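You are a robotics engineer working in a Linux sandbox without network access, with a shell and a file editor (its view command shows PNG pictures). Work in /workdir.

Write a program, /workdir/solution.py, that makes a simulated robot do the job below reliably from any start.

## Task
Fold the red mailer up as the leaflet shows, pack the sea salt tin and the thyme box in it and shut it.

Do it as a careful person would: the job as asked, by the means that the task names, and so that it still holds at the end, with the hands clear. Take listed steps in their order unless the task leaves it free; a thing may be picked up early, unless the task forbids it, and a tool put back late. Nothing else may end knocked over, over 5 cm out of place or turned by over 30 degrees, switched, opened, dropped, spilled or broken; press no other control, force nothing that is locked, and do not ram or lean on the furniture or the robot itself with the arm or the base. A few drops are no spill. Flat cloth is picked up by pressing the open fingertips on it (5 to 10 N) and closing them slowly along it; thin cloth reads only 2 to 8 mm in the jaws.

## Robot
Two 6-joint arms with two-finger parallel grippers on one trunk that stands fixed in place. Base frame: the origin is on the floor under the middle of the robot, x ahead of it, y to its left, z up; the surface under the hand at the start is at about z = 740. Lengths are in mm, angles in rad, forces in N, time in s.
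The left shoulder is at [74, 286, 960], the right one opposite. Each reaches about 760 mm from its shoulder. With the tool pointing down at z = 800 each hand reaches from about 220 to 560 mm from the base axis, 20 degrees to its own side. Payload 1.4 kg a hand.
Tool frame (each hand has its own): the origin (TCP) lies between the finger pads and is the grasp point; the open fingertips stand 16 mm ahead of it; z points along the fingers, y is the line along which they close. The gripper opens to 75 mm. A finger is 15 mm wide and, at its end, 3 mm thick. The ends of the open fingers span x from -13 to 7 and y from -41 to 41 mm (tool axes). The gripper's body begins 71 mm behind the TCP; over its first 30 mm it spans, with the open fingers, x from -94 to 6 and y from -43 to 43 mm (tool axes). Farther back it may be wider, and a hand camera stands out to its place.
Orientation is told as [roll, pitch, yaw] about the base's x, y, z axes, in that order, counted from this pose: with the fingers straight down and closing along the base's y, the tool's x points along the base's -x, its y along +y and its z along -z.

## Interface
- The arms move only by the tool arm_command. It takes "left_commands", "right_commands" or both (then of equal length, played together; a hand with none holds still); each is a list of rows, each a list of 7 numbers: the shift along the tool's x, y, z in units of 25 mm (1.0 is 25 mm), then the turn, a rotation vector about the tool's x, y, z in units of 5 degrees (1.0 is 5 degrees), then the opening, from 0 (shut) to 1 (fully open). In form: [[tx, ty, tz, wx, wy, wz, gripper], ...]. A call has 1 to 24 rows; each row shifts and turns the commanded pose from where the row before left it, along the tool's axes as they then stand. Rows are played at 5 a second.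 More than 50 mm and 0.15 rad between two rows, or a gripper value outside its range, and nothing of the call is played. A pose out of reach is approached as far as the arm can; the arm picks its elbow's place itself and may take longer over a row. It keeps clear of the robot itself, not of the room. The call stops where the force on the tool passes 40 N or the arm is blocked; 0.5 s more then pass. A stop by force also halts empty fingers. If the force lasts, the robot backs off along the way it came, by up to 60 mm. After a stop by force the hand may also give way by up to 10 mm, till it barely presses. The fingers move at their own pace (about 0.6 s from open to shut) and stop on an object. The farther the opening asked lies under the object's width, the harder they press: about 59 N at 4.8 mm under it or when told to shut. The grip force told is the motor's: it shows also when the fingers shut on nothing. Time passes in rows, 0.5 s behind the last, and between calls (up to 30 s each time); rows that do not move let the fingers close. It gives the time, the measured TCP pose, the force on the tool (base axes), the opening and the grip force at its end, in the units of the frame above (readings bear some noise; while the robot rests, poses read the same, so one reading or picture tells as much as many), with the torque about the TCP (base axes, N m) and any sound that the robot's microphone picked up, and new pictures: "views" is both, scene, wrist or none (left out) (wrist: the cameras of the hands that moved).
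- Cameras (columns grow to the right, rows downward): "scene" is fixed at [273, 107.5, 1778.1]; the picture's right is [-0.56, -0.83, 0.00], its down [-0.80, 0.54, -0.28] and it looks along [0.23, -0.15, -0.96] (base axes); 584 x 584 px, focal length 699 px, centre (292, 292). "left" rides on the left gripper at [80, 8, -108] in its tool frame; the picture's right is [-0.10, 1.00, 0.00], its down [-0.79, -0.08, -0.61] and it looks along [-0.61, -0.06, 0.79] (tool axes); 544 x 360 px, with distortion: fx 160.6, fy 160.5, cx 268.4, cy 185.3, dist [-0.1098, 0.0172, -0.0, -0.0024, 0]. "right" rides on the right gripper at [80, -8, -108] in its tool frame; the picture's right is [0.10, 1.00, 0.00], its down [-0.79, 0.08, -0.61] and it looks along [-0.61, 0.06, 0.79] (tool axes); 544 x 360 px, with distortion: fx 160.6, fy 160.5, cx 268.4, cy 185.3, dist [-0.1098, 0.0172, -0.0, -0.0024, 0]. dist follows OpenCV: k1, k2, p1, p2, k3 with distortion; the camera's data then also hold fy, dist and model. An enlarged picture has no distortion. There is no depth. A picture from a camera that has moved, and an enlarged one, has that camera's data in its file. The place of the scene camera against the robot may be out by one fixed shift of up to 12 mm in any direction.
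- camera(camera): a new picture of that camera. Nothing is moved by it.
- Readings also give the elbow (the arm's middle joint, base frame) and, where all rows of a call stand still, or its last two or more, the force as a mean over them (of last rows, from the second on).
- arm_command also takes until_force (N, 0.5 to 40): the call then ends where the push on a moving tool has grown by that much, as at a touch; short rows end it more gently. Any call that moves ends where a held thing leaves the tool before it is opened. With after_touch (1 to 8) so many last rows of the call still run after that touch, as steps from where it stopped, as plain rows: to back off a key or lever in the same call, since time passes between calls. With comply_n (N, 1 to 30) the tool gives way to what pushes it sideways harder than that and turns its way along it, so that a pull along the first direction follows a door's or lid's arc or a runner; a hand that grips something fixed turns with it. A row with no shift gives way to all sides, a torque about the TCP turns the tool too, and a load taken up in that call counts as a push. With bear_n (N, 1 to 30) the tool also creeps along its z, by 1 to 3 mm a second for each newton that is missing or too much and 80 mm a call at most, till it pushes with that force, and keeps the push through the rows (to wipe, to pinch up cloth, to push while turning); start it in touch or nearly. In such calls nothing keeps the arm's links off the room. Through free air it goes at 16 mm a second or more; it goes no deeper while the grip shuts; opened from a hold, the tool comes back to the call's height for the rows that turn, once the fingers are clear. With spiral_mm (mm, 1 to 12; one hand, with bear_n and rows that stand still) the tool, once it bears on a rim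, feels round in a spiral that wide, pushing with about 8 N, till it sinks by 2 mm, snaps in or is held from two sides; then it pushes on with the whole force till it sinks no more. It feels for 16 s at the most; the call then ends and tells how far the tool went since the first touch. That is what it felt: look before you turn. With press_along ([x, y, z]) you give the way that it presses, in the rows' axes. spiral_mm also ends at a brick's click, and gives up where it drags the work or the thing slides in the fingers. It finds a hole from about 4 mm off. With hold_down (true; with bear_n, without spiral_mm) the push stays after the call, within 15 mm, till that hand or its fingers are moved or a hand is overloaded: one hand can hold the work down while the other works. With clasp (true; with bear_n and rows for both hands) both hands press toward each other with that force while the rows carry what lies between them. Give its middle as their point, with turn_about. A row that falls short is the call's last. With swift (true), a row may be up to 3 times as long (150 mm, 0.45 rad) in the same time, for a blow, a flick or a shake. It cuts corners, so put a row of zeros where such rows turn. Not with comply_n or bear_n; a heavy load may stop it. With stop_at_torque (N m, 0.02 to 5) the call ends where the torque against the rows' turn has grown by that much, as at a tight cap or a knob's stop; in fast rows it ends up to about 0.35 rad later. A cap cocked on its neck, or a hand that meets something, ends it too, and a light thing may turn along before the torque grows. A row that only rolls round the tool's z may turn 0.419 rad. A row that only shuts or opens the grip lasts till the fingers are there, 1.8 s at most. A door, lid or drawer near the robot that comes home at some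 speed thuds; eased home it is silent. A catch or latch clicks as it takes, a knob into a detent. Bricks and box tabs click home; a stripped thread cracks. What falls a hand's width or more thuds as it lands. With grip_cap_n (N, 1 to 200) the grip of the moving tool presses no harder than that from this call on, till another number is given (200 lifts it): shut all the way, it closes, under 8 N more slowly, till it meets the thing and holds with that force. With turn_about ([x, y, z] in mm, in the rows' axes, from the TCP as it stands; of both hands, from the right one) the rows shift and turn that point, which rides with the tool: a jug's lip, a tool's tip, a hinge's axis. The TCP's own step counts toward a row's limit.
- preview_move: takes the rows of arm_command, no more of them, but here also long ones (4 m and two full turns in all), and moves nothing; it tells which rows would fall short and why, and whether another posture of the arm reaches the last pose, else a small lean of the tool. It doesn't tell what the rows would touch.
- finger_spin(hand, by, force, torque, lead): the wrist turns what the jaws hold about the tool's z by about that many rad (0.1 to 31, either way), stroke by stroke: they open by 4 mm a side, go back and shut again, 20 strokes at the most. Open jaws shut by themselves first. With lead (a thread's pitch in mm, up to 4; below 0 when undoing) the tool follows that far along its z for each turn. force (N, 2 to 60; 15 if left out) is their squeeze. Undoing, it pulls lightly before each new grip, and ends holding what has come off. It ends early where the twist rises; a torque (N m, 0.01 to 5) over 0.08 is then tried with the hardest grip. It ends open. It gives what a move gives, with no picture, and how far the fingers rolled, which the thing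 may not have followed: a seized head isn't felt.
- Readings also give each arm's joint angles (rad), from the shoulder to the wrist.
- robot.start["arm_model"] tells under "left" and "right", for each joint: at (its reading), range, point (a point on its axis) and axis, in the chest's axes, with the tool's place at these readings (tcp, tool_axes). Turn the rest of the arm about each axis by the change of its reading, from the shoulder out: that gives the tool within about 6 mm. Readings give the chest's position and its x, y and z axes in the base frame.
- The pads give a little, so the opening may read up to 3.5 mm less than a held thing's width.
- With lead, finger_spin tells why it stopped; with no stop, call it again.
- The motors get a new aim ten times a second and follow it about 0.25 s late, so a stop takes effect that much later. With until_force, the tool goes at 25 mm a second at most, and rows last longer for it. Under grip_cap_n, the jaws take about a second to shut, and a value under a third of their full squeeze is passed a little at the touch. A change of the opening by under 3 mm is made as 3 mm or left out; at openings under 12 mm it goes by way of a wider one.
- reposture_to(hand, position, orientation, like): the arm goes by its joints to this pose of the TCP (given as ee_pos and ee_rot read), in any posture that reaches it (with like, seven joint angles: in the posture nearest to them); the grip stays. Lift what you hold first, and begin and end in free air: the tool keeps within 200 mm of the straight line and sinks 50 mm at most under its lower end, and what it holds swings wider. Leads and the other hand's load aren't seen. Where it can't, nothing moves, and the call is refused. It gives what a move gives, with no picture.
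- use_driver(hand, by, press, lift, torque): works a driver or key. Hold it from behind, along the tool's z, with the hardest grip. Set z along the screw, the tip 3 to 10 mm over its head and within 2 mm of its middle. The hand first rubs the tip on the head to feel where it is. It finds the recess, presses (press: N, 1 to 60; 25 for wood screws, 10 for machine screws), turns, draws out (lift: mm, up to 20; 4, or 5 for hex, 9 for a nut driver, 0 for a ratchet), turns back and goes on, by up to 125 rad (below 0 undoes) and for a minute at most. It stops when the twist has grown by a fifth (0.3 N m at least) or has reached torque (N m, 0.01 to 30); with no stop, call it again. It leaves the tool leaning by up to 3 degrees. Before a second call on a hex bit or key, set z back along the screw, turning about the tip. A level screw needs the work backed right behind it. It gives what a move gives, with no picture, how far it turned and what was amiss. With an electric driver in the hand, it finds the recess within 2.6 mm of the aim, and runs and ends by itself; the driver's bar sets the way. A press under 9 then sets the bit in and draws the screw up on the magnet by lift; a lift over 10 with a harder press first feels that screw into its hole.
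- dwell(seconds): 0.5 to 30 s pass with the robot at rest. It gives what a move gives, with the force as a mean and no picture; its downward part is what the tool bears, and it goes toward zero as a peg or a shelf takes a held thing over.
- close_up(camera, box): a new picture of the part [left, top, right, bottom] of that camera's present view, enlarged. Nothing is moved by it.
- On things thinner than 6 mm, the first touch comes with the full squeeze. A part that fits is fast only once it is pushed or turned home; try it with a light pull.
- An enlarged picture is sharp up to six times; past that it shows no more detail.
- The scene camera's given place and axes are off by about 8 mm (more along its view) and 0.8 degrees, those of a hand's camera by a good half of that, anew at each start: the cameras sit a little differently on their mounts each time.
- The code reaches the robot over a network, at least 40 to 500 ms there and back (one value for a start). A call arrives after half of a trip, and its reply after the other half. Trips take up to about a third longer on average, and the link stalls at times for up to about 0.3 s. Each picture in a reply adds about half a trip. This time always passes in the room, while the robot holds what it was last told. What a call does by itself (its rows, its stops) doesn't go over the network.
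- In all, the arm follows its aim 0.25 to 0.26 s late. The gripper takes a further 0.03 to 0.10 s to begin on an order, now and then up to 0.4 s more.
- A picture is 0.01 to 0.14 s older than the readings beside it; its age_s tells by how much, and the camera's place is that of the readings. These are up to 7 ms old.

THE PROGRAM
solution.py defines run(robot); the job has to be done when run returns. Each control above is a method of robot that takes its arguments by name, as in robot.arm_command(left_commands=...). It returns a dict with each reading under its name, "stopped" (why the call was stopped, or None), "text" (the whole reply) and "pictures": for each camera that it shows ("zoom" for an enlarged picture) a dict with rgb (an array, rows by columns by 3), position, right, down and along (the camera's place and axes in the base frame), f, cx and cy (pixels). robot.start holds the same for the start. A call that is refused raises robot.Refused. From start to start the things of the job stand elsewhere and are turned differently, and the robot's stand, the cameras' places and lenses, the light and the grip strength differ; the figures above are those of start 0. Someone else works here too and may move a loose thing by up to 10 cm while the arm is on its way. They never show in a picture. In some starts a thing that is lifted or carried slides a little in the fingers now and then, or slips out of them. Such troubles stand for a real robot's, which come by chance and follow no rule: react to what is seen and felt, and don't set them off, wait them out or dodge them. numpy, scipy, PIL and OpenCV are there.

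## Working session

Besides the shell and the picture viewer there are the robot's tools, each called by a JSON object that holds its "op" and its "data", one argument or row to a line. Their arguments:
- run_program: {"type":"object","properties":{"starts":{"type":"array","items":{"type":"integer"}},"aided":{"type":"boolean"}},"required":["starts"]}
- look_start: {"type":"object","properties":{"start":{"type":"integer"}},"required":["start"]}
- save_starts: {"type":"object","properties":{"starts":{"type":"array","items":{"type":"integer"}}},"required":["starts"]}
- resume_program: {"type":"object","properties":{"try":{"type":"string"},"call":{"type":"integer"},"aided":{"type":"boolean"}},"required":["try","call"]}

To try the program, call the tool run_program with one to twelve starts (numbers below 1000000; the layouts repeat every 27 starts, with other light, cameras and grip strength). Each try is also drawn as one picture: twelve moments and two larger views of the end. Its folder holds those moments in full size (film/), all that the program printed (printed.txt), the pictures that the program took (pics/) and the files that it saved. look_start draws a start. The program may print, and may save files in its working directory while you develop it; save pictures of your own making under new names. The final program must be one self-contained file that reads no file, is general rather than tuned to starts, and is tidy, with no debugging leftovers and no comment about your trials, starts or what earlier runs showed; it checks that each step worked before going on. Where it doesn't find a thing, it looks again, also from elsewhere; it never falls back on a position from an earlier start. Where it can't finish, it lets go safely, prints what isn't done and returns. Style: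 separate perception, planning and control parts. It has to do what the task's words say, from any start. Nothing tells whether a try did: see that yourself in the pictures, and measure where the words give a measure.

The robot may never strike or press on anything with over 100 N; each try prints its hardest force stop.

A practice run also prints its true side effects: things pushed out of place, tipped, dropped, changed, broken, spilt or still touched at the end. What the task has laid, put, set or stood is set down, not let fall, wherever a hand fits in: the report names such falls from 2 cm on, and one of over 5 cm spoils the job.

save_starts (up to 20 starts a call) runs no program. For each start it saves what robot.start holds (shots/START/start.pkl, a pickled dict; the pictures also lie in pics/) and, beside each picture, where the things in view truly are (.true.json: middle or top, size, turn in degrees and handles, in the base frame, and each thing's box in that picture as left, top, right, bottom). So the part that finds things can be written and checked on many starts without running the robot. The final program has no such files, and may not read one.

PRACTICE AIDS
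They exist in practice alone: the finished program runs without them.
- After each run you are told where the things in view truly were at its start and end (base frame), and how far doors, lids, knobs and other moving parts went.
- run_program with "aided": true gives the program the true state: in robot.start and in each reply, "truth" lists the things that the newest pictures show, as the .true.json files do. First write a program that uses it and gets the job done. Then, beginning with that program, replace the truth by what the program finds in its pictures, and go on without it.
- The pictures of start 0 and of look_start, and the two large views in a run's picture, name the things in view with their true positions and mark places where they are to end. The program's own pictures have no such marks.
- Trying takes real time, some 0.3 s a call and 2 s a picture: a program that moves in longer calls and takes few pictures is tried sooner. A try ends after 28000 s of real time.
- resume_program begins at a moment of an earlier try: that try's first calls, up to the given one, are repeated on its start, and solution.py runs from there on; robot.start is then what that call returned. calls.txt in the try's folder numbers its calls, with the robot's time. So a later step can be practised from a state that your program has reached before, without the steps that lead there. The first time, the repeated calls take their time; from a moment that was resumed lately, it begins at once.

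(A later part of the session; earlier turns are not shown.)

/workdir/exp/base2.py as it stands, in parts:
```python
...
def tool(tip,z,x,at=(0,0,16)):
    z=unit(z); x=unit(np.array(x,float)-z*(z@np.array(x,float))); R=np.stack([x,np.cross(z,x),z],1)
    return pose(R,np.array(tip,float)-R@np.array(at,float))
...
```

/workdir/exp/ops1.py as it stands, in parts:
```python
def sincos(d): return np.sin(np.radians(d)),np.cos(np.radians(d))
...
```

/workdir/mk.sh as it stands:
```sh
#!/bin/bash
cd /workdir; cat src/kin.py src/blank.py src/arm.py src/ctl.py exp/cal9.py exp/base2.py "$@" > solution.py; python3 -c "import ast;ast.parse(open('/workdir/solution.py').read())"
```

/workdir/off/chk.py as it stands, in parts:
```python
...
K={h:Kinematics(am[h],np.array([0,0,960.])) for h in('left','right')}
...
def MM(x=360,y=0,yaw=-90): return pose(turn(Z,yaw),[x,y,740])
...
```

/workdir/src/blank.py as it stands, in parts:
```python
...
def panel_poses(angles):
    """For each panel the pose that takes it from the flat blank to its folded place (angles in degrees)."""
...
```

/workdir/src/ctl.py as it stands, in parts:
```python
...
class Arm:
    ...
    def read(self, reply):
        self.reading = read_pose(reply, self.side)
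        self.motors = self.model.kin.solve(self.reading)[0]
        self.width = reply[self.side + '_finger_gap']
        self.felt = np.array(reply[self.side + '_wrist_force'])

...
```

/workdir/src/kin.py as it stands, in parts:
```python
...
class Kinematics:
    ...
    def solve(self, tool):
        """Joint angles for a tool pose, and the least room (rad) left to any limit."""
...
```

```bash
cd /workdir && cat exp/ops1.py exp/ops2.py
```

```text
def sincos(d): return np.sin(np.radians(d)),np.cos(np.radians(d))
def park(g,s): g.arms[s].to(tool([330,-s*330,900],-Z,-X),75)
SPOTS=np.array([(u,v,3) for u in range(-180,181,20) for v in (-30,0,30)]+[(u,v,3) for u in range(-60,61,20) for v in (-85,-65,70,95,130,160,190)],float)
def drag(g,M,goal,press=11,mu=.6):
    Ms=[mix(M,goal,t) for t in np.linspace(0,1,7)]; W=np.array([apply(m,SPOTS) for m in Ms])
    cost={s:(np.linalg.norm(W[...,:2]-[395,-s*150],axis=2)**4).mean(0) for s in(-1,1)}
    apart=(W[:,:,None,1]-W[:,None,:,1]).min(0)
    i,j=np.unravel_index((cost[-1][:,None]+cost[1]+1e7*np.maximum(0,190-apart)**2).argmin(),apart.shape)
    P={-1:W[:,i],1:W[:,j]}; G=lambda s,p:tool(p,[0,.3*s,-1],[-1,-.4*s,0]); A=g.arms
    for s in A: A[s].to(up(70,G(s,P[s][0])),0); A[s].to(up(8,G(s,P[s][0])),step=15)
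    g.settle(g.L,g.R,within=2)
    for s in A: A[s].to(G(s,P[s][0]),step=4); A[s].to(force=-press*Z,rows=2)
    n=int(max(np.linalg.norm(P[s][1]-P[s][0]) for s in A)/12)+1
    for s in A:
        for k in range(1,7):
            F=press*(mu*unit(P[s][k]-P[s][k-1]+1e-6)-Z)
            if k==1: A[s].to(force=F,rows=2)
            A[s].to(G(s,P[s][k]),force=F,rows=n)
    g.card(M=goal); g.rep('drag',g.L)
    for arm in A.values(): arm.aim=arm.pose; arm.to(force=-press*Z,rows=2); arm.to(rows=2); arm.to(up(12,arm.aim),step=6); arm.to(up(70,arm.aim))
    g.rep('dragged',g.R)
def flip(g,arm,M,hold,out,xdir,lean,length,top=45,press=25,cap=15,a0=-2.0):
    o=np.array([*out,0.]); xd=np.array([*xdir,0.]); ax=np.cross(o,Z); sn,cs=sincos(lean)
    z=-Z*cs-xd*sn
    sy=np.sign(np.cross(z,xd)@o); cx=6 if lean>0 else -4 if lean<0 else 1
    def P(a,gap,h=0):
        at=np.array([cx,-sy*(gap/2+1.5),16]); return M@about([*hold,3+h],turn(ax,a))@tool([*hold,3+h],z,xd,at),at
    G=min(75,length+12)
    mid=np.array([cx,0,16]); arm.to(P(a0,G,60)[0],G,at=mid); arm.to(P(a0,G,8)[0],at=mid,step=12); g.settle(arm)
    arm.to(P(a0,G)[0],at=mid,step=3); arm.to(force=-15*Z,at=mid,rows=3); g.play()
    G2=length+3
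    arm.gap=G2-14; arm.to(P(a0,G2+3)[0],force=-press*Z,at=P(0,G2+3)[1],rows=5); g.play(grip_cap_n=cap)
    T,at=P(top,G2+3); arm.to(T,force=-press*Z,at=at); g.rep('flip',arm)
    arm.to(at=at,rows=2); arm.to(P(top-3,G,8)[0],G,at=at,rows=3); arm.to(P(top-35,G,50)[0]); g.rep('rel',arm)
def on_panel(M,name,angles,tip,z,x): return M@panel_poses(angles)[name]@tool([*tip,1.5],[*z,0],[*x,0])
def mix(A,B,t): return blend(A,B,float(np.clip(t,0,1)),np.zeros(3))
def place(x,y,yaw): return pose(turn(Z,yaw),[x,y,740])
def lean(tip,az,el,roll=0,at=(0,0,16)):
    sa,ca=sincos(az); se,ce=sincos(el); d=np.array([ca*ce,sa*ce,se])
    return tool(tip,-d,turn(d,-roll)@[sa,-ca,0],at)
def up(h,T): return pose(None,h*Z)@T
def hold(g,arm,T,press=22,above=70):
    arm.to(up(above,T),0); arm.to(up(8,T),step=15); g.settle(arm,within=3); arm.to(T,step=4); arm.to(force=-press*Z,rows=4); g.play(grip_cap_n=200)
def unhold(g,arm,above=80):
    arm.to(rows=4); arm.to(up(12,arm.aim),step=6); arm.to(up(above-12,arm.aim))
def moment(L,th): return .9*L*min(1,th/40)
def back_push(g,M):
    L,R=g.L,g.R
    R.to(M@lean((190,170,70),20,45),0); R.to(M@lean((170,195,28),22,19))
    hold(g,L,M@lean((20,-30,3),-118,32,180)); g.settle(R,within=3); g.rep('ready',R)
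    R.to(M@lean((110,170,27),25,19),step=12); g.rep('in',R)
    for th in range(38,149,10):
        s,c=sincos(th); T=M@lean((45,52.5+50*c+4*s,1.5+50*s-4*c),np.interp(th,[38,90,140],[32,50,55]),np.interp(th,[38,60,90,140],[20,25,38,62]))
        R.to(T,force=M[:3,:3]@[0,-s,c]*moment(170,th)/50*min(1,th/70),step=8)
        if th in (38,68,98,128,148): g.settle(R,within=5,tries=2); g.rep(th,R)
    for k in range(2): R.correct(); g.rep('more',R)
    for th in (125,100,70):
        s,c=sincos(th); R.to(M@lean((45,52.5+50*c+4*s,1.5+50*s-4*c),45,np.interp(th,[60,90,140],[25,38,62])),step=10)
    R.to(M@lean((170,120,80),25,35)); unhold(g,L); g.rep('rel',R)
def front_fold(g,arm,M,M2,M3):
    sn,cs=sincos(28)
    P=lambda M,th,h=0: up(h,on_panel(M,'front',{'front':th},(-32,-90),(sn,cs),(-1,0)))
    th0=g.truth['front wall']['now']; a=52
    T=P(M,a); T[:3,3]+=apply(P(M,th0),[0,0,4])-apply(T,[0,0,4])+2*Z
    arm.to(up(40,T)@pose(None,[0,0,-50]),28); arm.to(pose(None,M[:3,:3]@[0,-28,10])@T); g.settle(arm); arm.to(T,step=8); g.settle(arm); g.rep('fork',arm); g.look(arm.side)
    arm.gap=0; arm.to(P(M,a,1),rows=4); g.play(grip_cap_n=200); g.rep('grasp',arm)
    for th in range(60,151,10):
        arm.to(P(mix(M,M2,(th-50)/80),th,1),force=-Z*th/40)
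        if th in(90,120,140,150): g.rep(th,arm)
    for th in (125,105,85): arm.to(P(mix(M2,M3,(146-th)/60),th,1))
    g.rep('back',arm); arm.to(gap=30,rows=2); arm.to(arm.aim@pose(None,[0,0,-60])); g.rep('rel',arm)

def tilted(tip,du,dv,heading,at=(0,0,16)):
    "body leans du degrees toward +u and dv toward +v; tool x points along heading (deg from +u)"
    R=rotvec(np.radians([-dv,du,0]))@turn(Z,heading+180)@TOOL_DOWN
    return pose(R,np.array(tip,float)-R@np.array(at,float))
def tip_corners(T,gap): return apply(T,[(x,s*(gap/2+2.5),16) for x in(-4,6) for s in(-1,1)])
def front_fold(g,arm,M,M2,M3):
    sn,cs=sincos(28); th0=g.truth['front wall']['now']; a=52; G=32
    g.card({'back':15,'front':th0},['front'],M)
    d=min(22,(60*sincos(th0)[0]-6)/sincos(a)[0])
    P=lambda M,th,h=0: up(h,on_panel(M,'front',{'front':th},(-32,-112.5+d),(sn,cs),(-1,0)))
    T=P(np.eye(4),a); c=tip_corners(T,G); c=c[c[:,2].argmin()]
    T=M@pose(None,[0,-52.5-56-c[1],2-c[2]])@T
    arm.to(up(30,T)@pose(None,[0,0,-60]),G); arm.to(T@pose(None,[0,0,-25]),step=15); g.settle(arm,within=3); arm.to(T,step=6); g.rep('fork',arm)
    arm.gap=0; arm.to(P(M,a,0),force=-2*Z,rows=4); g.play(grip_cap_n=200); g.rep('grasp',arm)
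    for th in range(60,161,10):
        m=mix(M,M2,(th-50)/80); g.card({'front':min(th,140)},M=m)
        arm.to(P(m,min(th,153),1),force=-Z*th/40)
        if th in(160,): g.rep(th,arm); g.robot.dwell(seconds=12)
    for th in (125,105,85): m=mix(M2,M3,(146-th)/60); g.card({'front':th},M=m); arm.to(P(m,th,1))
    g.settle(arm); g.rep('back',arm); arm.to(gap=30,rows=2); arm.to(arm.aim@pose(None,[0,0,-60])); g.rep('rel',arm)
def back_push(g,M):
    L,R=g.L,g.R; g.card({'back':15,'front':80},['back','lid',('wing',1),('outer',-1)],M)
    R.to(M@lean((190,170,70),20,45),0); R.to(M@lean((160,185,12),15,28))
    H=M@lean((-80,-22,3),200,34,180); L.to(up(110,H),0)
    hold(g,L,H,press=28); g.settle(R,within=3); g.rep('ready',R)
    R.to(M@lean((112,174,12),15,28),step=12); g.rep('in',R); R.to(M@lean((92,162,36),20,19),step=10)
    def P(th):
        s,c=sincos(th); r=np.interp(th,[30,70],[100,54])
        return M@lean((np.interp(th,[30,80],[70,-10]),52.5+r*c+4*s,1.5+r*s-4*c),np.interp(th,[30,60,90,140],[22,42,56,58]),np.interp(th,[38,60,90,140],[17,22,38,62])),M[:3,:3]@[0,-s,c]*moment(170,th)/r
    for th in range(28,149,10):
        g.card({'back':min(th,142)}); T,F=P(th); R.to(T,force=F,step=10)
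        if th in (38,68,98,128,148): g.settle(R,within=6,tries=1); g.rep(th,R)
    g.robot.dwell(seconds=12); g.rep('more',R)
    for th in (125,100,70): g.card({'back':max(th,80)}); R.to(P(th)[0],step=10)
    R.to(M@lean((170,120,80),25,35)); unhold(g,L,110); g.rep('rel',R)
def shift(g,arm,M,goal):
    sn,cs=sincos(20); g.card({},['front'],M)
    P=lambda M,h=0: up(h,on_panel(M,'front',{'front':84},(-35,-95),(sn,cs),(-1,0)))
    arm.to(P(M,45),30); g.settle(arm,within=3); arm.to(P(M),step=12); arm.gap=0; arm.to(rows=3); g.rep('grasp',arm)
    for t in (.25,.5,.75,1): m=mix(M,goal,t); g.card(M=m); arm.to(P(m))
    g.settle(arm); arm.to(gap=30,rows=2); arm.to(P(goal,45)); g.rep('shifted',arm)
def steady(g,s,M,goal):
    arm=g.arms[s]; sn,cs=sincos(44); g.card({},['front',('front_ear',s)],M)
    P=lambda M,th,h=0: up(h,on_panel(M,'front',{'front':th},(s*48,-96),(-s*sn,cs),(s,0)))
    arm.to(P(M,84,55),34); g.settle(arm,within=3); arm.to(P(M,84),step=12); arm.gap=0; arm.to(rows=3); g.play(grip_cap_n=200); g.rep('grasp',arm)
    for t in (.25,.5,.75,1): m=mix(M,goal,t); g.card({'front':89},M=m); arm.to(P(m,89))
    g.settle(arm); arm.to(force=-18*Z,rows=4); g.rep('steady',arm)
def mir(s,tip,du,dv,heading,at=(0,0,16)):
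    return tilted((s*tip[0],tip[1],tip[2]),s*du,dv,90+s*(heading-90),(at[0],s*at[1],at[2]))
EAR={1:[46,2,-91,17, 38,-35,-95,16, 12,-42,-85,15],-1:[34,-14,18,17, 44,-2,8,16, 37,3,-13,15]}
def ears(g,M,s):
    A=g.arms[s]; g.card({'back':84},[('front_ear',s),('back_ear',s),'front',('front_ear',-s)],M); g.focus=[s*85,0,30]
    for name,e in(('back_ear',1),('front_ear',-1)):
        def P(ph,r=38):
            sn,c=sincos(ph); o=[np.interp(ph,[0,70,140],EAR[e][k::4]) for k in range(4)]
            return M@mir(s,(85+r*c+5*sn,e*(55-r*sn+5*c),o[3]),*o[:3]), M[:3,:3]@[-s*sn,-e*c,-.5*np.clip(ph/100-.4,0,1)]*moment(55,max(ph,0))/r
        T=P(-35,42)[0]; out=pose(None,M[:3,:3]@[s*35,0,8])@T; A.to(up(70,out),0); A.to(out); A.to(T,step=15); g.settle(A,within=3,tries=2); g.rep(name,A)
        for ph in range(-20,146,15):
            g.card({(name,s):min(ph,140)}); T,F=P(ph); A.to(T,force=F,step=10)
            if ph in(40,85,115,145): g.settle(A,within=4,tries=1)
            g.log(ph,A)
        g.rep(ph,A)
        g.robot.dwell(seconds=12)
        for ph in (120,90,60): g.card({(name,s):max(ph,80)}); A.to(P(ph)[0],step=12)
        A.to(pose(None,M[:3,:3]@[s*50,0,35])@A.aim); g.rep('rel',A)
def upright(g,M,s):
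    A=g.arms[s]; g.card({'back':76},['front',('front_ear',-s)])
    W=lambda v,w:M@mir(s,(108,v,w),50,-8,-80)
    A.to(M@mir(s,(180,20,140),40,-15,-60),0); A.to(pose(None,M[:3,:3]@[s*60,0,0])@W(115,135)); A.to(W(115,128)); g.rep('behind',A); g.card({'back':92},[('wing',s),'front',('front_ear',-s)]); A.to(W(48,130),step=10); g.rep('back',A)
    g.card({'back':83}); A.to(W(85,135),step=10); A.to(pose(None,M[:3,:3]@[s*60,0,0])@W(95,135)); A.to(M@mir(s,(180,20,140),40,-15,-60))
    g.rep('upright',A)
def side(g,M,s):
    A=g.arms[s]; g.card({'back':83},['front',('front_ear',-s),('outer',s),('top',s),('inner',s),('outer',-s)],M); D=lambda u,w:M[:3,:3]@[s*u,0,w]
    def go(u,w,tilt,gap,F=(0,0),**k):
        T=M@about([s*u,0,w],turn(Y,s*tilt))@mir(s,(u,np.interp(u,[100,190],[-12,-2]),w),0,np.interp(u,[100,190],[-25,-12]),-90,(1,gap/2,16))
        A.to(T,gap,force=D(*F),at=[1,s*gap/2,16],**k)
    def roll(d,K,push=1):
        K=np.array(K,float)
        for i in np.arange(0,len(K)-.9,1/3):
            o,tp,inn,t,gap=[np.interp(i,range(len(K)),k) for k in K.T]; ang={('outer',s):o,('top',s):tp,('inner',s):inn}; g.card(ang)
            p=apply(panel_poses(ang)['inner',s],[s*(156+d),0,-2]); sn,c=sincos(min(175,o+tp+inn/2)); Fn=push*(moment(105,o)/(68+d)+moment(70,tp*2)/(d+7))
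            go(s*p[0],p[2],t,gap,(-Fn*sn,Fn*c),step=12)
        if push: g.settle(A,within=4,tries=1); g.rep('%d,%d'%(o,tp+inn),A)
    go(235,60,45,0); go(228,8,56,0); g.settle(A,within=2,tries=2); go(203,8,56,0,step=8); g.rep('under',A)
    roll(44,[(0,0,20,56,0),(25,5,30,56,0),(55,5,30,56,0),(82,5,30,50,0)])
    roll(44,[(82,5,30,50,0),(55,2,25,56,0),(28,0,20,56,0)],0)
    roll(12,[(28,0,20,56,10)],0); g.settle(A,within=2,tries=2); g.rep('repin',A)
    roll(12,[(28,0,20,56,10),(60,2,22,52,40),(86,5,25,35,40)])
    roll(12,[(86,5,25,35,40),(88,40,40,32,35),(90,95,50,25,30)]); g.robot.dwell(seconds=8)
    go(58,46,0,48,(0,-2),rows=5); go(56,12,0,48,(1,-2),step=6); g.settle(A,within=3,tries=2); g.rep('deep',A)
    for gap in (30,0,0):
        try: go(85-gap/2-gap/6,13,0,gap,rows=3); g.rep(gap,A)
        except Blocked: A.gap=gap
    go(85,12,0,0,rows=5); g.play(grip_cap_n=6); g.rep('ease',A)
    go(85,8,0,0,(0,-12),rows=6); g.rep('draw',A)
    A.aim=A.pose; A.to(rows=3); g.play(grip_cap_n=2); g.rep('light',A)
    A.to(gap=40,rows=6); g.play(grip_cap_n=200); A.to(up(70,A.aim)); g.rep('rel',A); g.look(A.side)
def seat(g,M,s):
    A=g.arms[s]; T=M@mir(s,(81.5,-5,65),0,-25,-90,(4,0,16))
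    A.to(up(25,T),0); A.to(up(7,T),step=8); g.settle(A,within=2); A.to(T,step=3)
    for F in(8,16,24): A.to(force=-F*Z,rows=3); g.rep('seat%d'%F,A)
    A.to(rows=3); A.to(up(30,T),step=10); g.rep('seated',A)
def let_go(g,arm): arm.to(rows=3); arm.to(gap=30,rows=2); arm.to(up(60,arm.aim),step=15); g.rep('free',arm)
```

```bash
cd /workdir && cat exp/ops3.py exp/e15.py exp/e13a.py; cat dry.sh; cat off/dry.py
```

```text
TRAY={'front':90,'back':90,**{(n,s):90 for n in('outer','top','inner','front_ear','back_ear') for s in(-1,1)}}
def pack(g,M,s,name):
    A=g.arms[s]; t=g.truth[name]; g.card(TRAY,[],M); w=52 if s<0 else 48
    G=tilted((0,-4,5),0,-30,-90)
    I=max((place(*t['centre'][:2],t['yaw']+k) for k in(90,-90)),key=lambda I:A.model.joints(I@G)[1])
    A.to(up(70,I@G),75); A.to(up(22,I@G)); g.settle(A); A.to(I@G); g.settle(A); A.gap=0; A.to(rows=5); g.play(grip_cap_n=12); g.rep('picked',A)
    A.to(up(90,I@G),step=15); T=M@pose(None,[s*36,1,3])@G
    A.to(up(85,T)); A.to(up(66,T)); g.settle(A); g.rep('over',A); g.look(A.side); A.to(up(3,T),step=8); T=M@pose(None,[s*36,6,3])@G; A.to(up(2,T),rows=2); A.to(T,force=-3*Z,rows=2); g.rep('down',A)
    A.to(gap=w+9,rows=3); A.to(up(80,T),step=15); g.play(grip_cap_n=200); park(g,s); g.rep('packed',A); print(g.truth[name])
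def wing(g,M,s):
    A=g.arms[s]; g.card({},['front',('wing',s)],M); g.focus=[s*60,40,140]
    def P(ph,r=38):
        sn,c=sincos(ph)
        return M@lean((s*(77+r*c+5*sn),52.5-r*sn+5*c,116),90+s*(np.interp(ph,[0,140],[15,-25])-90),35,90-s*90), M[:3,:3]@[-s*sn,-c,0]*moment(90,max(ph,0))/r
    T=P(-25,40)[0]; out=pose(None,M[:3,:3]@[s*45,0,10])@T; A.to(pose(None,M[:3,:3]@[s*20,-80,0])@out,0); A.to(out); A.to(T,step=15); g.settle(A,within=3,tries=2); g.rep('wing',A)
    for ph in range(-5,146,15):
        g.card({('wing',s):min(ph,140)}); T,F=P(ph); A.to(T,force=F,step=10)
        if ph in(40,85,115,145): g.settle(A,within=4,tries=1); g.rep(ph,A)
    g.robot.dwell(seconds=12)
    for ph in (120,90,60): g.card({('wing',s):max(ph,85)}); A.to(P(ph)[0],step=12)
    A.to(pose(None,M[:3,:3]@[s*50,0,10])@A.aim); g.rep('rel',A)
def tuck(g,M,s):
    A=g.arms[s]; g.card({},['tuck','lid'],M); g.focus=[0,30,160]; sn,cs=sincos(35)
    P=lambda l,t,h=0: up(h,on_panel(M,'tuck',{'back':90,'lid':l,'tuck':t},(s*10,250),(-s*sn,-cs),(s,0)))
    A.to(pose(None,M[:3,:3]@[s*120,-60,0])@P(0,0,50),50); A.to(P(0,0,50)); g.settle(A,within=3); A.to(P(0,0),step=12); A.gap=0; A.to(rows=3); g.rep('tgrasp',A)
    for t in range(10,111,10):
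        g.card({'tuck':t}); A.to(P(-t/15,t),force=-Z*min(5,t/6))
        if t in(50,110): g.rep(t,A)
    for t in (95,80,65): g.card({'tuck':t}); A.to(P(0,t),force=-2*Z)
    A.to(gap=30,rows=2); A.to(A.aim@pose(None,[0,0,-60])); g.rep('rel',A)
def close(g,M,s):
    A=g.arms[s]; g.card({},['tuck','lid'],M); g.focus=[40,0,100]
    def roll(K,d=26):
        K=np.array(K,float)
        for i in np.arange(0,len(K)-.9,1/3):
            l,t,tilt,gap,F=[np.interp(i,range(len(K)),k) for k in K.T]; ang={'back':90,'lid':l,'tuck':t}; g.card(ang)
            p=apply(panel_poses(ang)['tuck'],[0,215.2+d,-1]); at=np.array([1,s*gap/2,16])
            A.to(M@about(p,turn(X,tilt))@tilted(p,s*25,0,90-s*90,at),gap,force=-F*Z,at=at,step=10)
        g.settle(A,within=4,tries=1); g.rep('%d,%d'%(l,t),A)
    A.to(up(70,A.aim)); A.to(M@about([0,40,215],turn(X,15))@tilted([0,40,215],s*25,0,90-s*90,[1,s*25,16]),50)
    roll([(-3,45,10,50,0)])
    roll([(-3,45,10,50,0),(8,80,10,50,4),(25,110,10,45,4)])
    roll([(25,110,10,45,4),(30,118,10,32,3),(52,120,22,30,2)])
    roll([(52,120,22,30,2),(72,115,35,32,2)])
    A.to(pose(None,M[:3,:3]@[0,-10,0])@A.aim,60,rows=3); g.rep('open',A); A.to(up(60,A.aim)); g.rep('off',A)
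    def top(l): return M@tilted(apply(panel_poses({'back':90,'lid':l})['lid'],[0,200,-1]),s*20,-10,90-s*120)
    A.to(top(45),0)
    for l in range(55,91,5): g.card({'lid':l,'tuck':90}); A.to(top(l),force=-3*Z*(l>70))
    g.rep('down',A); A.to(force=-10*Z,rows=3); g.rep('press',A); g.robot.dwell(seconds=10); A.to(rows=2); A.to(up(50,A.aim),step=8); g.rep('shut',A)
def run(robot):
    g=XRig(robot); L,R=g.L,g.R; g.restore('051_start9','tray'); g.look()
    pack(g,g.M(),-1,'sea salt tin'); pack(g,g.M(),1,'thyme box'); g.mark('packed')
    for s in(1,-1):
        steady(g,-s,g.M(),place(400,0,-90)); wing(g,g.M(),s); park(g,s); let_go(g,g.arms[-s]); park(g,-s); g.play()
    g.mark('wings')
    tuck(g,g.M(),1); g.mark('tuck')
    close(g,g.M(),1); park(g,1); g.rep('end'); robot.dwell(seconds=10); g.rep('later')
def run(robot):
    g=XRig(robot); L,R=g.L,g.R; g.card({},list(PANELS))
    drag(g,g.M(),place(390,0,-113)); park(g,-1); g.play()
    flip(g,R,g.M(),(152,0),(1,0),(0,-1),8,61,top=45)
    flip(g,R,g.M(),(40,-47),(0,-1),(1,0),15,60,top=45)
    flip(g,R,g.M(),(100,45),(0,1),(1,0),15,63,top=48); park(g,1); g.play()
    flip(g,L,g.M(),(-152,0),(-1,0),(0,-1),12,61,top=45)
    g.mark('flipped')
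    front_fold(g,L,g.M(),place(360,0,-72),place(375,10,-126)); g.mark('front')
    back_push(g,g.M()); park(g,1); g.mark('back')
    steady(g,-1,g.M(),place(400,0,-90)); g.mark('steady')
    ears(g,g.M(),1); g.mark('ears')
    upright(g,g.M(),1); g.mark('upright')
    side(g,g.M(),1); g.mark('side')
    seat(g,g.M(),1); park(g,1); let_go(g,L); park(g,-1); g.mark('right')
    steady(g,1,g.M(),place(400,0,-90))
    ears(g,g.M(),-1); upright(g,g.M(),-1); g.mark('upright2')
    side(g,g.M(),-1); seat(g,g.M(),-1); park(g,-1); let_go(g,R); park(g,1); g.mark('tray')
#!/bin/bash
cd /workdir; python3 off/dry.py 419 -27 -90 "$@" | sed -E 's/ftab=[0-3][lr]//;s/ftab=-0[lr]//;s/body=(1[0-9]|2[0-9])[lr]:[a-zA-Z_]*//;s/fing=([3-9]|1[0-9])[lr]:[a-zA-Z_]*//;s/tab=(1[2-9]|2[0-9]|30)[lr]//;s/room=(2[5-9]|[34][0-9])[lr][0-9]//;s/arms=[56][0-9]//' | awk 'NF>1'
"dry run of solution.py with an ideal robot. usage: dry.py x y yaw [draw tags...]"
import pickle,sys,numpy as np
ns={}; exec(open('/workdir/solution.py').read(),ns)
exec(open('/workdir/off/chk.py').read())
class Fake:
    class Refused(Exception): pass
    def __init__(s):
        s.start=pickle.load(open('/workdir/shots/9/start.pkl','rb')); s.start['truth']=[dict(name='red mailer',centre=[float(sys.argv[1]),float(sys.argv[2]),741],yaw=float(sys.argv[3]),tilt=0)]+[dict(name=n,now=20) for n in ('back wall','right back ear','front wall')]+[dict(name='sea salt tin',centre=[388,271,749],yaw=149),dict(name='thyme box',centre=[570,-241,749],yaw=-82)]
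    def dwell(s,**k): return dict(clock=0)
    def camera(s,**k): return {}
    close_up=camera
A=ns['Arm']; worst={}; ANG={}; SKIP=[]; ims=[]
oq=A.queue; ot=A.to
def low(k,v,tag=''):
    if v<worst.get(k,(1e9,))[0]: worst[k]=(v,tag)
def short(n): return str(n) if not isinstance(n,tuple) else n[0]+'LR'[n[1]>0]
def queue(s,c,gap):
    q,r=s.model.kin.solve(c); rg=s.model.kin.range; low('room',r*100,s.side[0]+str(np.minimum(q-rg[:,0],rg[:,1]-q).argmin()+1)); oq(s,c,gap)
def to(s,goal=None,*a,**k):
    a0=s.aim; ot(s,goal,*a,**k)
    for sh in ((.25,.5,.75,1) if ns['steps_between'](a0,s.aim,20,.3)>1 else (1,)):
        T=ns['blend'](a0,s.aim,sh); c=check(s.side,T,s.gap,G[0].M(),ANG,SKIP+['floor'])
        for n in('tab','ftab','plate'): low(n,c[n],s.side[0])
        for n in('body','fing'): low(n,c[n][0],s.side[0]+':'+short(c[n][1]))
    low('arms',min(arms_dist(G[0].L.command,G[0].L.gap,G[0].R.command,G[0].R.gap),arms_dist(G[0].L.aim,G[0].L.gap,G[0].R.aim,G[0].R.gap)))
    return s
AM=ns['ArmModel']; og=AM.off_the_stand
def guard(s,q): T=og(s,q); low('guard',s.kin.forward(q)[0,3]-T[0,3]); return T
AM.off_the_stand=guard
A.queue=queue; A.to=to; A.pose=property(lambda s:s.aim if hasattr(s,'aim') else s.reading); G=[]
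def play(s,**k):
    for a in s.arms.values(): a.rows=[]
def rep(s,t,*a,**k):
    for arm in s.arms.values(): arm.to(force=arm.force,at=arm.at)
    print(t,' '.join('%s=%.0f%s'%(k,*v) for k,v in worst.items() if v[0]<dict(room=40,tab=30,ftab=4,plate=20,guard=-.5,body=25,fing=12,arms=70)[k])); worst.clear()
    if str(t) in sys.argv[4:]:
        for eye in ((-500,-150,350),(-1,0,500)): ims.append(draw(s.M(),ANG,[(x.side,x.aim,x.gap) for x in s.arms.values()],eye,size=360))
def card(s,skip=None,**k): pass
def card(s,ang={},skip=None,M=None):
    ANG.update(ang)
    if skip is not None: SKIP[:]=skip
    if M is not None: s.truth['red mailer'].update(centre=list(M[:3,3]),yaw=np.degrees(np.arctan2(M[1,0],M[0,0])))
XR=ns['XRig']; oi=XR.__init__
def init(s,r): G[:]=[s]; oi(s,r)
XR.__init__=init; XR.play=play; XR.rep=rep; XR.mark=lambda s,n:0; XR.card=card; ns['hzoom']=lambda *a,**k:0
ns['run'](Fake())
if ims: sheet(ims,'/workdir/pics/m.png',4 if len(ims)>2 else 2)
```

```bash
cd /workdir && cat off/chk.py off/opt.py off/t8.py; ls runs/051_start9 runs/051_start9/film; tail -30 runs/051_start9/printed.txt
```

```text
import sys,pickle,numpy as np,cv2
exec(open('/workdir/src/kin.py').read()); exec(open('/workdir/src/blank.py').read())
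np.set_printoptions(precision=2,suppress=True,linewidth=200)
am=pickle.load(open('/workdir/shots/0/start.pkl','rb'))['arm_model']
K={h:Kinematics(am[h],np.array([0,0,960.])) for h in('left','right')}
def box(lo,hi,d=12):
    g=[np.linspace(a,b,max(2,int((b-a)/d)+1)) for a,b in zip(lo,hi)]
    P=np.stack(np.meshgrid(*g,indexing='ij'),-1).reshape(-1,3)
    return P[(np.isclose(P,lo)|np.isclose(P,hi)).any(1)]
def finger():
    P=[]
    for z in np.arange(16,-55,-5.):
        xb=np.interp(-z,[-16,0,25,40,48],[-4,-16,-45,-65,-92]); t=np.interp(16-z,[0,35,60,70],[2.5,9,24,26])
        for x in np.linspace(xb,6,int((6-xb)/7)+2): P+=[(x,0,z),(x,t,z)]
    return np.array(P)
FING=finger()
BODY=np.vstack([box((-94,-43,-101),(6,43,-71)),[(-44+32*np.cos(a),32*np.sin(a),z) for a in np.arange(0,6.28,.5) for z in range(-100,-200,-14)]])
CAM=np.vstack([box((0,-12,-135),(60,12,-120)),box((60,-26,-138),(104,26,-96))])
def hand_parts(T,gap):
    f=FING+[0,gap/2,0]
    return dict(f1=apply(T,f),f2=apply(T,f*[1,-1,1]),body=apply(T,BODY),cam=apply(T,CAM))
def arm_spheres(h,T):
    q,room=K[h].solve(T); _,p,a=K[h].chain(q); S=[]
    for A,B,r in((p[1],p[2],42),(p[2],p[3],38),(p[3],p[4],42)):
        S+=[(*(A+(B-A)*t),r) for t in np.linspace(0,1,int(np.linalg.norm(B-A)/25)+2)]
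    return np.array(S),q,room
def poly_dist(P,poly):
    a=poly; b=np.roll(poly,-1,0); d=b-a; w=P[:,None,:2]-a
    t=np.clip((w*d).sum(2)/(d*d).sum(1),0,1); e=np.linalg.norm(w-t[...,None]*d,axis=2).min(1)
    c=((a[:,1]>P[:,None,1])!=(b[:,1]>P[:,None,1]))&(w[...,0]<d[:,0]*w[...,1]/np.where(d[:,1]==0,1e-9,d[:,1]))
    e[c.sum(1)%2==1]=0
    return np.hypot(e,P[:,2]-1.5)-1.5
def card_dist(P,M,ang,skip=()):
    ps=panel_poses(ang); best=(1e9,None)
    for n,pn in PANELS.items():
        if n in skip: continue
        d=poly_dist(apply(inverse(M@ps[n]),P),pn[3]).min()
        if d<best[0]: best=(d,n)
    return best
def tool(tip,z,x,at=(0,0,16)):
    z=unit(z); x=unit(np.array(x,float)-z*(z@np.array(x,float))); R=np.stack([x,np.cross(z,x),z],1)
    return pose(R,np.array(tip,float)-R@np.array(at,float))
def MM(x=360,y=0,yaw=-90): return pose(turn(Z,yaw),[x,y,740])
def check(h,T,gap,M,ang,skip=()):
    S,q,room=arm_spheres(h,T); H=hand_parts(T,gap); rest=np.vstack([H['body'],H['cam']]); F=np.vstack([H['f1'],H['f2']])
    tab=min(rest[:,2].min(),(S[:,2]-S[:,3]).min())-740
    A=np.vstack([np.c_[rest,np.zeros(len(rest))],S[12:]])
    plate=(np.linalg.norm(np.maximum(0,np.c_[A[:,0]-158,abs(A[:,2]-904)-11,abs(A[:,1])-400]),axis=1)-A[:,3]).min()
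    plate=plate_dist(h,T,gap,S)
    return dict(room=room,q=q,tab=tab,ftab=F[:,2].min()-740,plate=plate,body=card_dist(rest,M,ang),fing=card_dist(F,M,ang,skip))
def fmt(c): return 'room %.2f tab %.0f ftab %.0f plate %.0f body %.0f %s fing %.0f %s q %s'%(c['room'],c['tab'],c['ftab'],c['plate'],*c['body'],*c['fing'],c['q'])
def arms_dist(TL,gl,TR,gr):
    A=[]
    for h,T,g in(('left',TL,gl),('right',TR,gr)):
        P=np.vstack(list(hand_parts(T,g).values())); A.append(np.vstack([np.c_[P,np.zeros(len(P))],arm_spheres(h,T)[0]]))
    from scipy.spatial.distance import cdist
    return (cdist(A[0][:,:3],A[1][:,:3])-A[0][:,3:]-A[1][:,3]).min()
def draw(M,ang,hands,eye=(-500,-250,450),size=420,span=520):
    from scipy.spatial import ConvexHull
    c=M[:3,3]+[0,0,80]; al=-unit(eye); rt=unit(np.cross(al,Z)); dn=np.cross(al,rt); R=np.stack([rt,dn,al],1)
    im=np.full((size,size,3),235,np.uint8); zb=np.full((size,size),1e9); yy,xx=np.mgrid[:size,:size]
    def face(P,col,edge=False):
        Q=(P-c)@R; Q[:,:2]=Q[:,:2]*size/span+size/2
        n=np.cross(Q-Q.mean(0),np.roll(Q,-1,0)-Q.mean(0)).sum(0)
        if abs(n[2])<1e-6: return
        m=np.zeros((size,size),np.uint8); cv2.fillPoly(m,[Q[:,:2].round().astype(np.int32)],1)
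        if edge: cv2.polylines(m,[Q[:,:2].round().astype(np.int32)],True,2)
        z=np.clip(Q[0,2]-(n[0]*(xx-Q[0,0])+n[1]*(yy-Q[0,1]))/n[2],Q[:,2].min(),Q[:,2].max()); k=(m>0)&(z<zb); zb[k]=z[k]
        im[k]=np.array(col)*(.5+.5*abs(unit(n)@unit([.3,.6,.7]))); im[k&(m==2)]=0
    ps=panel_poses(ang)
    for n,pn in PANELS.items(): face(apply(M@ps[n],np.c_[pn[3],np.full(len(pn[3]),1.5)]),(70,70,240),True)
    for h,T,g in hands:
        H=hand_parts(T,g); parts=[H['f1'][:60],H['f1'][50:],H['f2'][:60],H['f2'][50:],H['body'][:-104],H['body'][-104:],H['cam']]
        for P in parts:
            for s in ConvexHull(P).simplices: face(P[s].copy(),(150,130,110))
        for s in arm_spheres(h,T)[0]: face(s[:3]+s[3]*np.array([rt*np.cos(a)+dn*np.sin(a) for a in np.arange(0,6.28,.5)]),(210,210,210),True)
    return im
def sheet(ims,f,cols=3):
    ims=list(ims)
    while len(ims)%cols: ims.append(ims[0]*0)
    cv2.imwrite(f,np.vstack([np.hstack(ims[i:i+cols]) for i in range(0,len(ims),cols)]))
def sincos(d): return np.sin(np.radians(d)),np.cos(np.radians(d))
def lean(tip,az,el,roll=0,at=(0,0,16)):
    "body toward azimuth az (from +u to +v), elevation el; roll 0: tool x horizontal, clockwise of az; 90: camera on top"
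    sa,ca=sincos(az); se,ce=sincos(el); d=np.array([ca*ce,sa*ce,se])
    return tool(tip,-d,turn(d,-roll)@[sa,-ca,0],at)
def plate_dist(h,T,gap=0,S=None):
    if S is None: S=arm_spheres(h,T)[0]
    C=np.vstack([S[-5,:3],S[-1,:3],apply(T,[(-44,0,-85),(86,0,-122)])])
    a=C[:,0]-149; b=abs(C[:,2]-832)-33
    return (np.hypot(np.maximum(a,0),np.maximum(b,0))+np.minimum(0,np.maximum(a,b))-[54,64,74,32]).min()
"pose optimiser. frames: (M, angles, {s:(T in mailer frame,gap,skip)})"
exec(open('/workdir/off/chk.py').read())
from scipy.spatial import ConvexHull
from scipy.spatial.distance import cdist
def planes(P):
    E=ConvexHull(P).equations; return E[np.unique(E.round(3),axis=0,return_index=True)[1]]
def fpiece(zs): return np.array([(x,y,z) for z in zs for x in(np.interp(-z,[-16,0,25,40,48],[-4,-16,-45,-65,-92]),6) for y in(0,np.interp(16-z,[0,35,60,70],[2.5,9,24,26]))])
FP=[planes(fpiece(z)) for z in((16,-20),(-20,-40),(-40,-48,-70))]
RP=[planes(box((-94,-43,-101),(6,43,-71),200)),planes(BODY[-104:]),planes(box((0,-12,-135),(60,12,-120),200)),planes(box((60,-26,-138),(104,26,-96),200))]
def sd(P,Es): return np.min([(P@E[:,:3].T+E[:,3]).max(1) for E in Es],0)
def hand_sd(P,T,gap):
    Q=apply(inverse(T),P); F=Q.copy(); F[:,1]=abs(F[:,1])-gap/2
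    return sd(F,FP),sd(Q,RP)
def grid(poly):
    g=[(u,v) for u in np.arange(poly[:,0].min()+5,poly[:,0].max(),14) for v in np.arange(poly[:,1].min()+5,poly[:,1].max(),14) if cv2.pointPolygonTest(poly.astype('f4'),(u,v),False)>0]
    g+=[p for a,b in zip(poly,np.roll(poly,-1,0)) for p in np.linspace(a,b,int(np.linalg.norm(b-a)/8)+1,endpoint=False)]
    return np.c_[g,np.full(len(g),1.5)]
GR={n:grid(p[3]) for n,p in PANELS.items()}; _c={}
def cardpts(ang):
    k=str(ang)
    if k not in _c: ps=panel_poses(ang); _c[k]=np.vstack([apply(ps[n],GR[n]) for n in GR])
    return _c[k]
NM=[n for n in GR for _ in GR[n]]; NI=np.array([list(GR).index(n) for n in NM])
COARSE=np.vstack([fpiece((16,-20,-48)),fpiece((16,-20,-48))*[1,-1,1],box((-94,-43,-101),(6,43,-71),28),BODY[-104::3],box((60,-26,-138),(104,26,-96),40)])
WANT=dict(room=45,tab=20,plate=28,body=18,fing=7,arms=65)
def clear(M,ang,hands):
    P=cardpts(ang); out={}; S={}
    for s,(T,gap,skip) in hands.items():
        h='left' if s<0 else 'right'; c='LR'[s>0]; f,b=hand_sd(P,T,gap); f[np.isin(NI,[list(GR).index(n) for n in ['floor',*skip] if n!='tip'])]=99
        if 'tip' in skip: f=f+np.maximum(0,12-.3*np.maximum(0,np.linalg.norm(P-apply(T,[0,0,16]),axis=1)-15))
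        S[s],q,room=arm_spheres(h,M@T); rg=K[h].range
        out['room',c]=(room*100,np.minimum(q-rg[:,0],rg[:,1]-q).argmin()+1); out['fing',c]=(f.min(),NM[f.argmin()]); out['body',c]=(b.min(),NM[b.argmin()])
        W=apply(M@T,COARSE[24:]); A=np.vstack([np.c_[W,np.zeros(len(W))],S[s][12:]])
        out['tab',c]=((A[:,2]-A[:,3]).min()-740,'')
        out['plate',c]=(plate_dist(h,M@T,gap,S[s]),'')
    if len(hands)==2:
        d=(cdist(S[-1][:,:3],S[1][:,:3])-S[-1][:,3:]-S[1][:,3]).min()
        for s in S:
            A=np.vstack([np.c_[apply(M@hands[s][0],COARSE),np.zeros(len(COARSE))],S[s][12:]])
            d=min(d,(np.minimum(*hand_sd(A[:,:3],M@hands[-s][0],hands[-s][1]))-A[:,3]).min())
        out['arms','']=(d,'')
    return out
def optimise(f,x0,sig,iters=40,pop=24,want={},reg=.02,extra=None,seed=0):
    W={**WANT,**want}; x0=np.array(x0,float); sig=np.array(sig,float)*np.ones(len(x0)); rng=np.random.default_rng(seed)
    def cost(x): return sum((max(0,W[k[0]]-v[0])/max(12,W[k[0]]*.6))**2 for fr in f(x) for k,v in clear(*fr).items())+reg*(((x-x0)/sig)**2).mean()+(extra(x) if extra else 0)
    m=np.zeros(len(x0)); C=np.eye(len(x0)); best=(cost(x0),x0); w=np.log(pop/3+.5)-np.log(np.arange(1,pop//3+1)); w/=w.sum()
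    for it in range(iters):
        D=rng.multivariate_normal(m,C,pop); c=np.array([cost(x0+d*sig) for d in D]); o=c.argsort()[:len(w)]
        if c[o[0]]<best[0]: best=(c[o[0]],x0+D[o[0]]*sig)
        E=D[o]-m; C=.8*C+.2*(E.T*w)@E; m=w@D[o]
    x=best[1].round(); print('cost %.2f'%best[0],x.astype(int).tolist()); report(f(x),W); return x
def report(frames,W=WANT):
    for i,fr in enumerate(frames):
        t=' '.join('%s%s=%.0f:%s'%(*k,v[0],v[1] if not isinstance(v[1],tuple) else v[1][0]) for k,v in clear(*fr).items() if v[0]<W[k[0]]-1)
        if t: print('  ',i,t)
def show(frames,eyes=((-500,-150,350),(-1,0,500))):
    ims=[draw(M,ang,[('left' if s<0 else 'right',M@T,g) for s,(T,g,_) in hands.items()],e,size=360,span=430) for M,ang,hands in frames for e in eyes]; sheet(ims,'/workdir/pics/m.png',min(4,len(ims)))
def tilted(tip,du,dv,heading,at=(0,0,16)):
    R=rotvec(np.radians([-dv,du,0]))@turn(Z,heading+180)@TOOL_DOWN
    return pose(R,np.array(tip,float)-R@np.array(at,float))
def mir(s,tip,du,dv,heading,at=(0,0,16)):
    return tilted((s*tip[0],tip[1],tip[2]),s*du,dv,90+s*(heading-90),(at[0],s*at[1],at[2]))
exec(open('/workdir/off/opt.py').read())
M=MM(400,0,-90); e=int(sys.argv[1]); other=float(sys.argv[2])
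hold=(mir(-1,(80,-25,3),45,-15,-90,(5,0,16)),0,[('outer',-1),('front_ear',-1),('back_ear',-1),('wing',-1)])
def f(x):
    name=('back_ear' if e>0 else 'front_ear',1); fr=[]
    for ph in(-10,20,45,70,95,120,142):
        sn,c=sincos(ph); o=[np.interp(ph,[0,70,140],x[k::4]) for k in range(4)]
        fr.append((M,{"front":86,"back":85,('back_ear',1):other,('front_ear',1):other,name:ph,('inner',1):21},{1:(mir(1,(85+38*c+5*sn,e*(55-38*sn+5*c),o[3]),*o[:3]),0,['tip']),-1:hold}))
    return fr
x0=[50,0,-90,16, 50,-15,-80,16, 30,-30,-20,16] if e>0 else [30,-25,-20,16, 35,-10,-20,16, 40,0,-30,16]
x=optimise(f,x0,[10,10,25,3]*3,iters=50,reg=.15,want=dict(fing=11),extra=lambda x:(np.maximum(0,x[3::4]-[16,16,16])**2).sum()/30+(np.diff(x[2::4])**2).sum()/2e4)
runs/051_start9:
calls.txt
film
film.png
log.txt
pics
printed.txt
solution.py
state_tray.pkl

runs/051_start9/film:
00_475s.png
01_475s.png
02_500s.png
03_500s.png
04_500s.png
05_527s.png
06_527s.png
07_554s.png
08_554s.png
09_554s.png
10_568s.png
11_568s.png
under m-3,5,5 g0 F-6,4,-2 lfe=88 liw=22 fw=90 lbe=88 bw=90 riw=99 row=90 rwt=80 rbe=90 rfe=90 @398,1,742,-91,t1
82,35 m1,0,3 g0 F-3,-7,2 liw=39 lwt=8 low=75
repin m0,4,1 g10 F0,-6,3 liw=23 lwt=1 low=37
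86,30 m1,-1,4 g40 F-5,-7,1 liw=26 lwt=3 low=86
90,145 m-2,2,3 g29 F-4,-5,5 liw=44 lwt=85
deep m-2,-1,0 g48 F0,1,5 liw=59 lwt=98 low=89
30 m4,-2,-1 g30 F2,3,-4 liw=61
0 m0,-3,0 g8 F7,4,0 lfe=90 liw=110 lwt=70 lbe=90
0 m0,-3,0 g8 F6,6,-1 
ease m0,-3,1 g9 F1,-1,6 
  >> ['heard: click, click']
draw m3,-1,1 g10 F2,-1,12 liw=100 lwt=81
light m-2,-2,-3 g9 F3,2,2 
rel m1,4,4 g40 F0,-2,-4 
seat8 m2,2,-1 g0 F0,0,8 l=-2
seat16 m3,3,-1 g0 F1,-1,17 liw=92 lwt=89
seat24 m4,1,-2 g0 F0,0,24 liw=86 lwt=95
seated m0,1,2 g0 F0,-1,-4 
free m-1,-1,3 g30 F0,0,-4 
seat8 m-2,1,0 g0 F-1,1,11 
seat16 m-3,2,0 g0 F1,0,15 riw=92 rwt=87
seat24 m-4,0,-2 g0 F1,0,24 riw=86 rwt=95
seated m-1,0,-1 g0 F1,0,-4  @398,-1,742,-90,t0
end  
MARK tray 568.3
```

View /workdir/runs/051_start9/film.png

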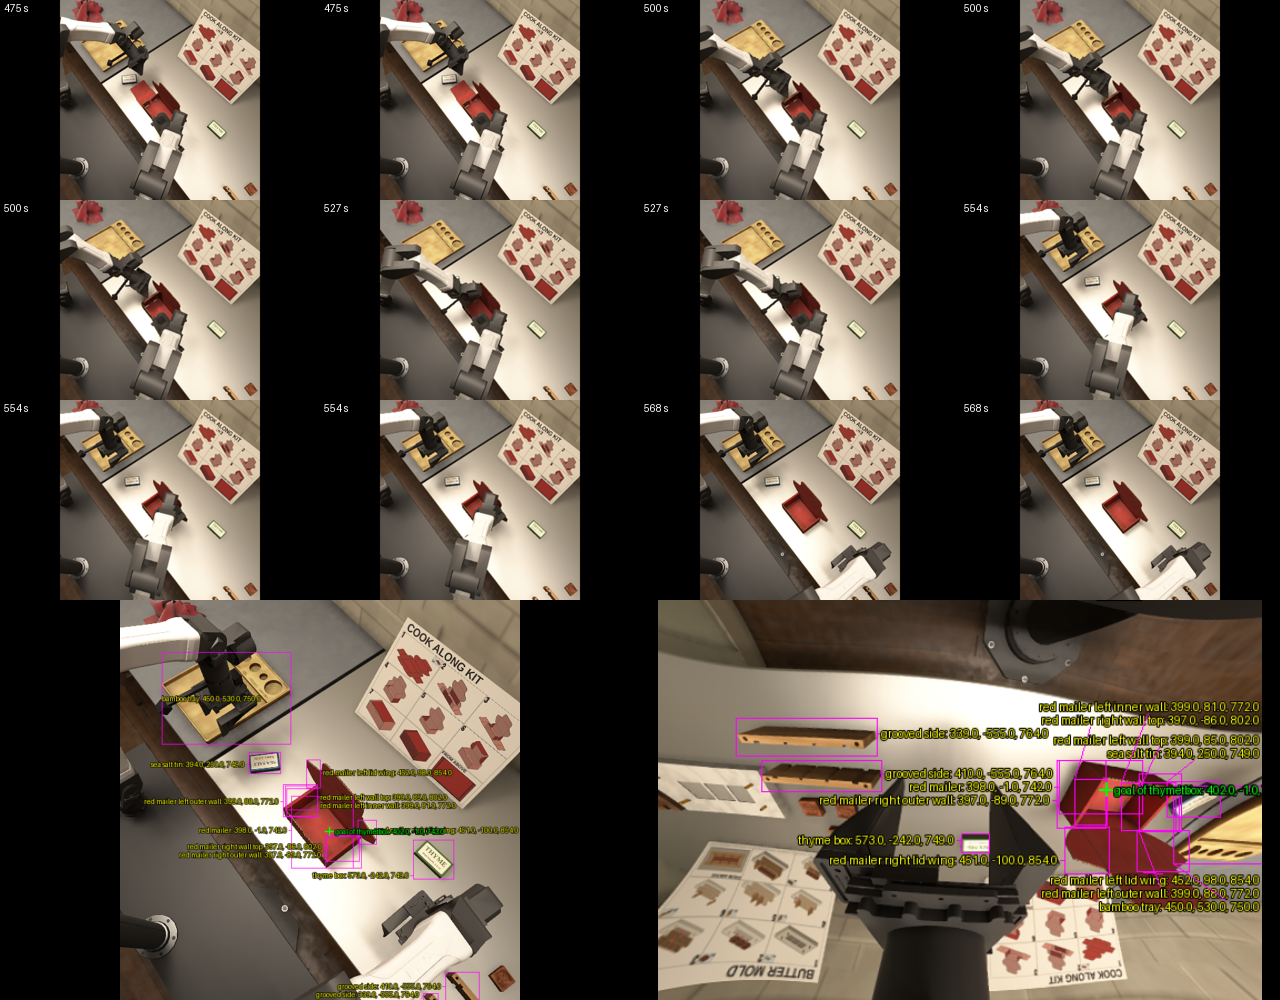

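```bash
cd /workdir && ./mk.sh exp/ops1.py exp/ops2.py exp/ops3.py exp/e15.py && ./dry.sh; ls pics | head -50
```

```text
down  fing=2l:lid
packed  fing=-1l:innerL
{'name': 'sea salt tin', 'centre': [394.0, 250.0, 749.0], 'size': [84.0, 52.0, 18.0], 'yaw': 150.0, 'tilt': 0, 'foot_top_z': [740.0, 758.0]}
picked room=14r4 
over room=5r4 body=0r:tuck fing=-1r:lid
down  fing=2r:lid
packed  fing=-1r:outerR
{'name': 'thyme box', 'centre': [573.0, -242.0, 749.0], 'size': [90.0, 48.0, 18.0], 'yaw': -85.0, 'tilt': 0, 'foot_top_z': [740.0, 758.0]}
wing room=-2r4 
40 room=23r4 
wing room=-11l4  
40 room=16l4  
110 guard=-14 room=-46r4 plate=8r
rel guard=-23 room=-36r4 plate=-4r
m.png
```

```bash
cd /workdir && cat > off/t9.py <<'E'
exec(open('/workdir/off/opt.py').read())
TRAY={'front':90,'back':90,**{(n,s):90 for n in('outer','top','inner','front_ear','back_ear') for s in(-1,1)}}
def on_panel(name,angles,tip,z,x): return panel_poses(angles)[name]@tool([*tip,1.5],[*z,0],[*x,0])
for x,yaw in((400,-90),(440,-90),(480,-90),(440,-110)):
  M=MM(x,0,yaw)
  for ln in (35,50,65):
    sn,cs=sincos(ln); out=[]
    for t in (0,30,60,90,110,130):
        T=on_panel('tuck',{'back':90,'lid':-t/15,'tuck':t},(20,250),(-sn,-cs),(1,0))
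        q,r=K['right'].solve(M@T); rg=K['right'].range
        out.append('%d(%d)'%(r*100,np.minimum(q-rg[:,0],rg[:,1]-q).argmin()+1))
    print(x,yaw,ln,*out)
E
python3 off/t9.py
```

```text
400 -90 35 49(4) 104(6) 65(3) 0(4) -56(4) -85(4)
400 -90 50 75(5) 97(5) 56(3) -7(4) -56(4) -80(4)
400 -90 65 50(5) 66(5) 55(3) -7(4) -46(4) -68(4)
440 -90 35 33(4) 99(6) 77(3) 8(4) -44(4) -72(4)
440 -90 50 65(4) 94(5) 70(3) 3(4) -42(4) -67(4)
440 -90 65 48(5) 63(5) 71(3) 4(4) -33(4) -55(4)
480 -90 35 -8(4) 96(6) 81(6) 17(4) -32(4) -60(4)
480 -90 50 46(4) 91(5) 77(6) 13(4) -30(4) -54(4)
480 -90 65 47(5) 61(5) 72(5) 15(4) -20(4) -42(4)
440 -110 35 69(4) 124(3) 84(3) 18(4) -40(4) -72(4)
440 -110 50 93(5) 99(3) 66(3) 3(4) -42(4) -69(4)
440 -110 65 74(5) 81(3) 56(3) -5(4) -40(4) -60(4)
```

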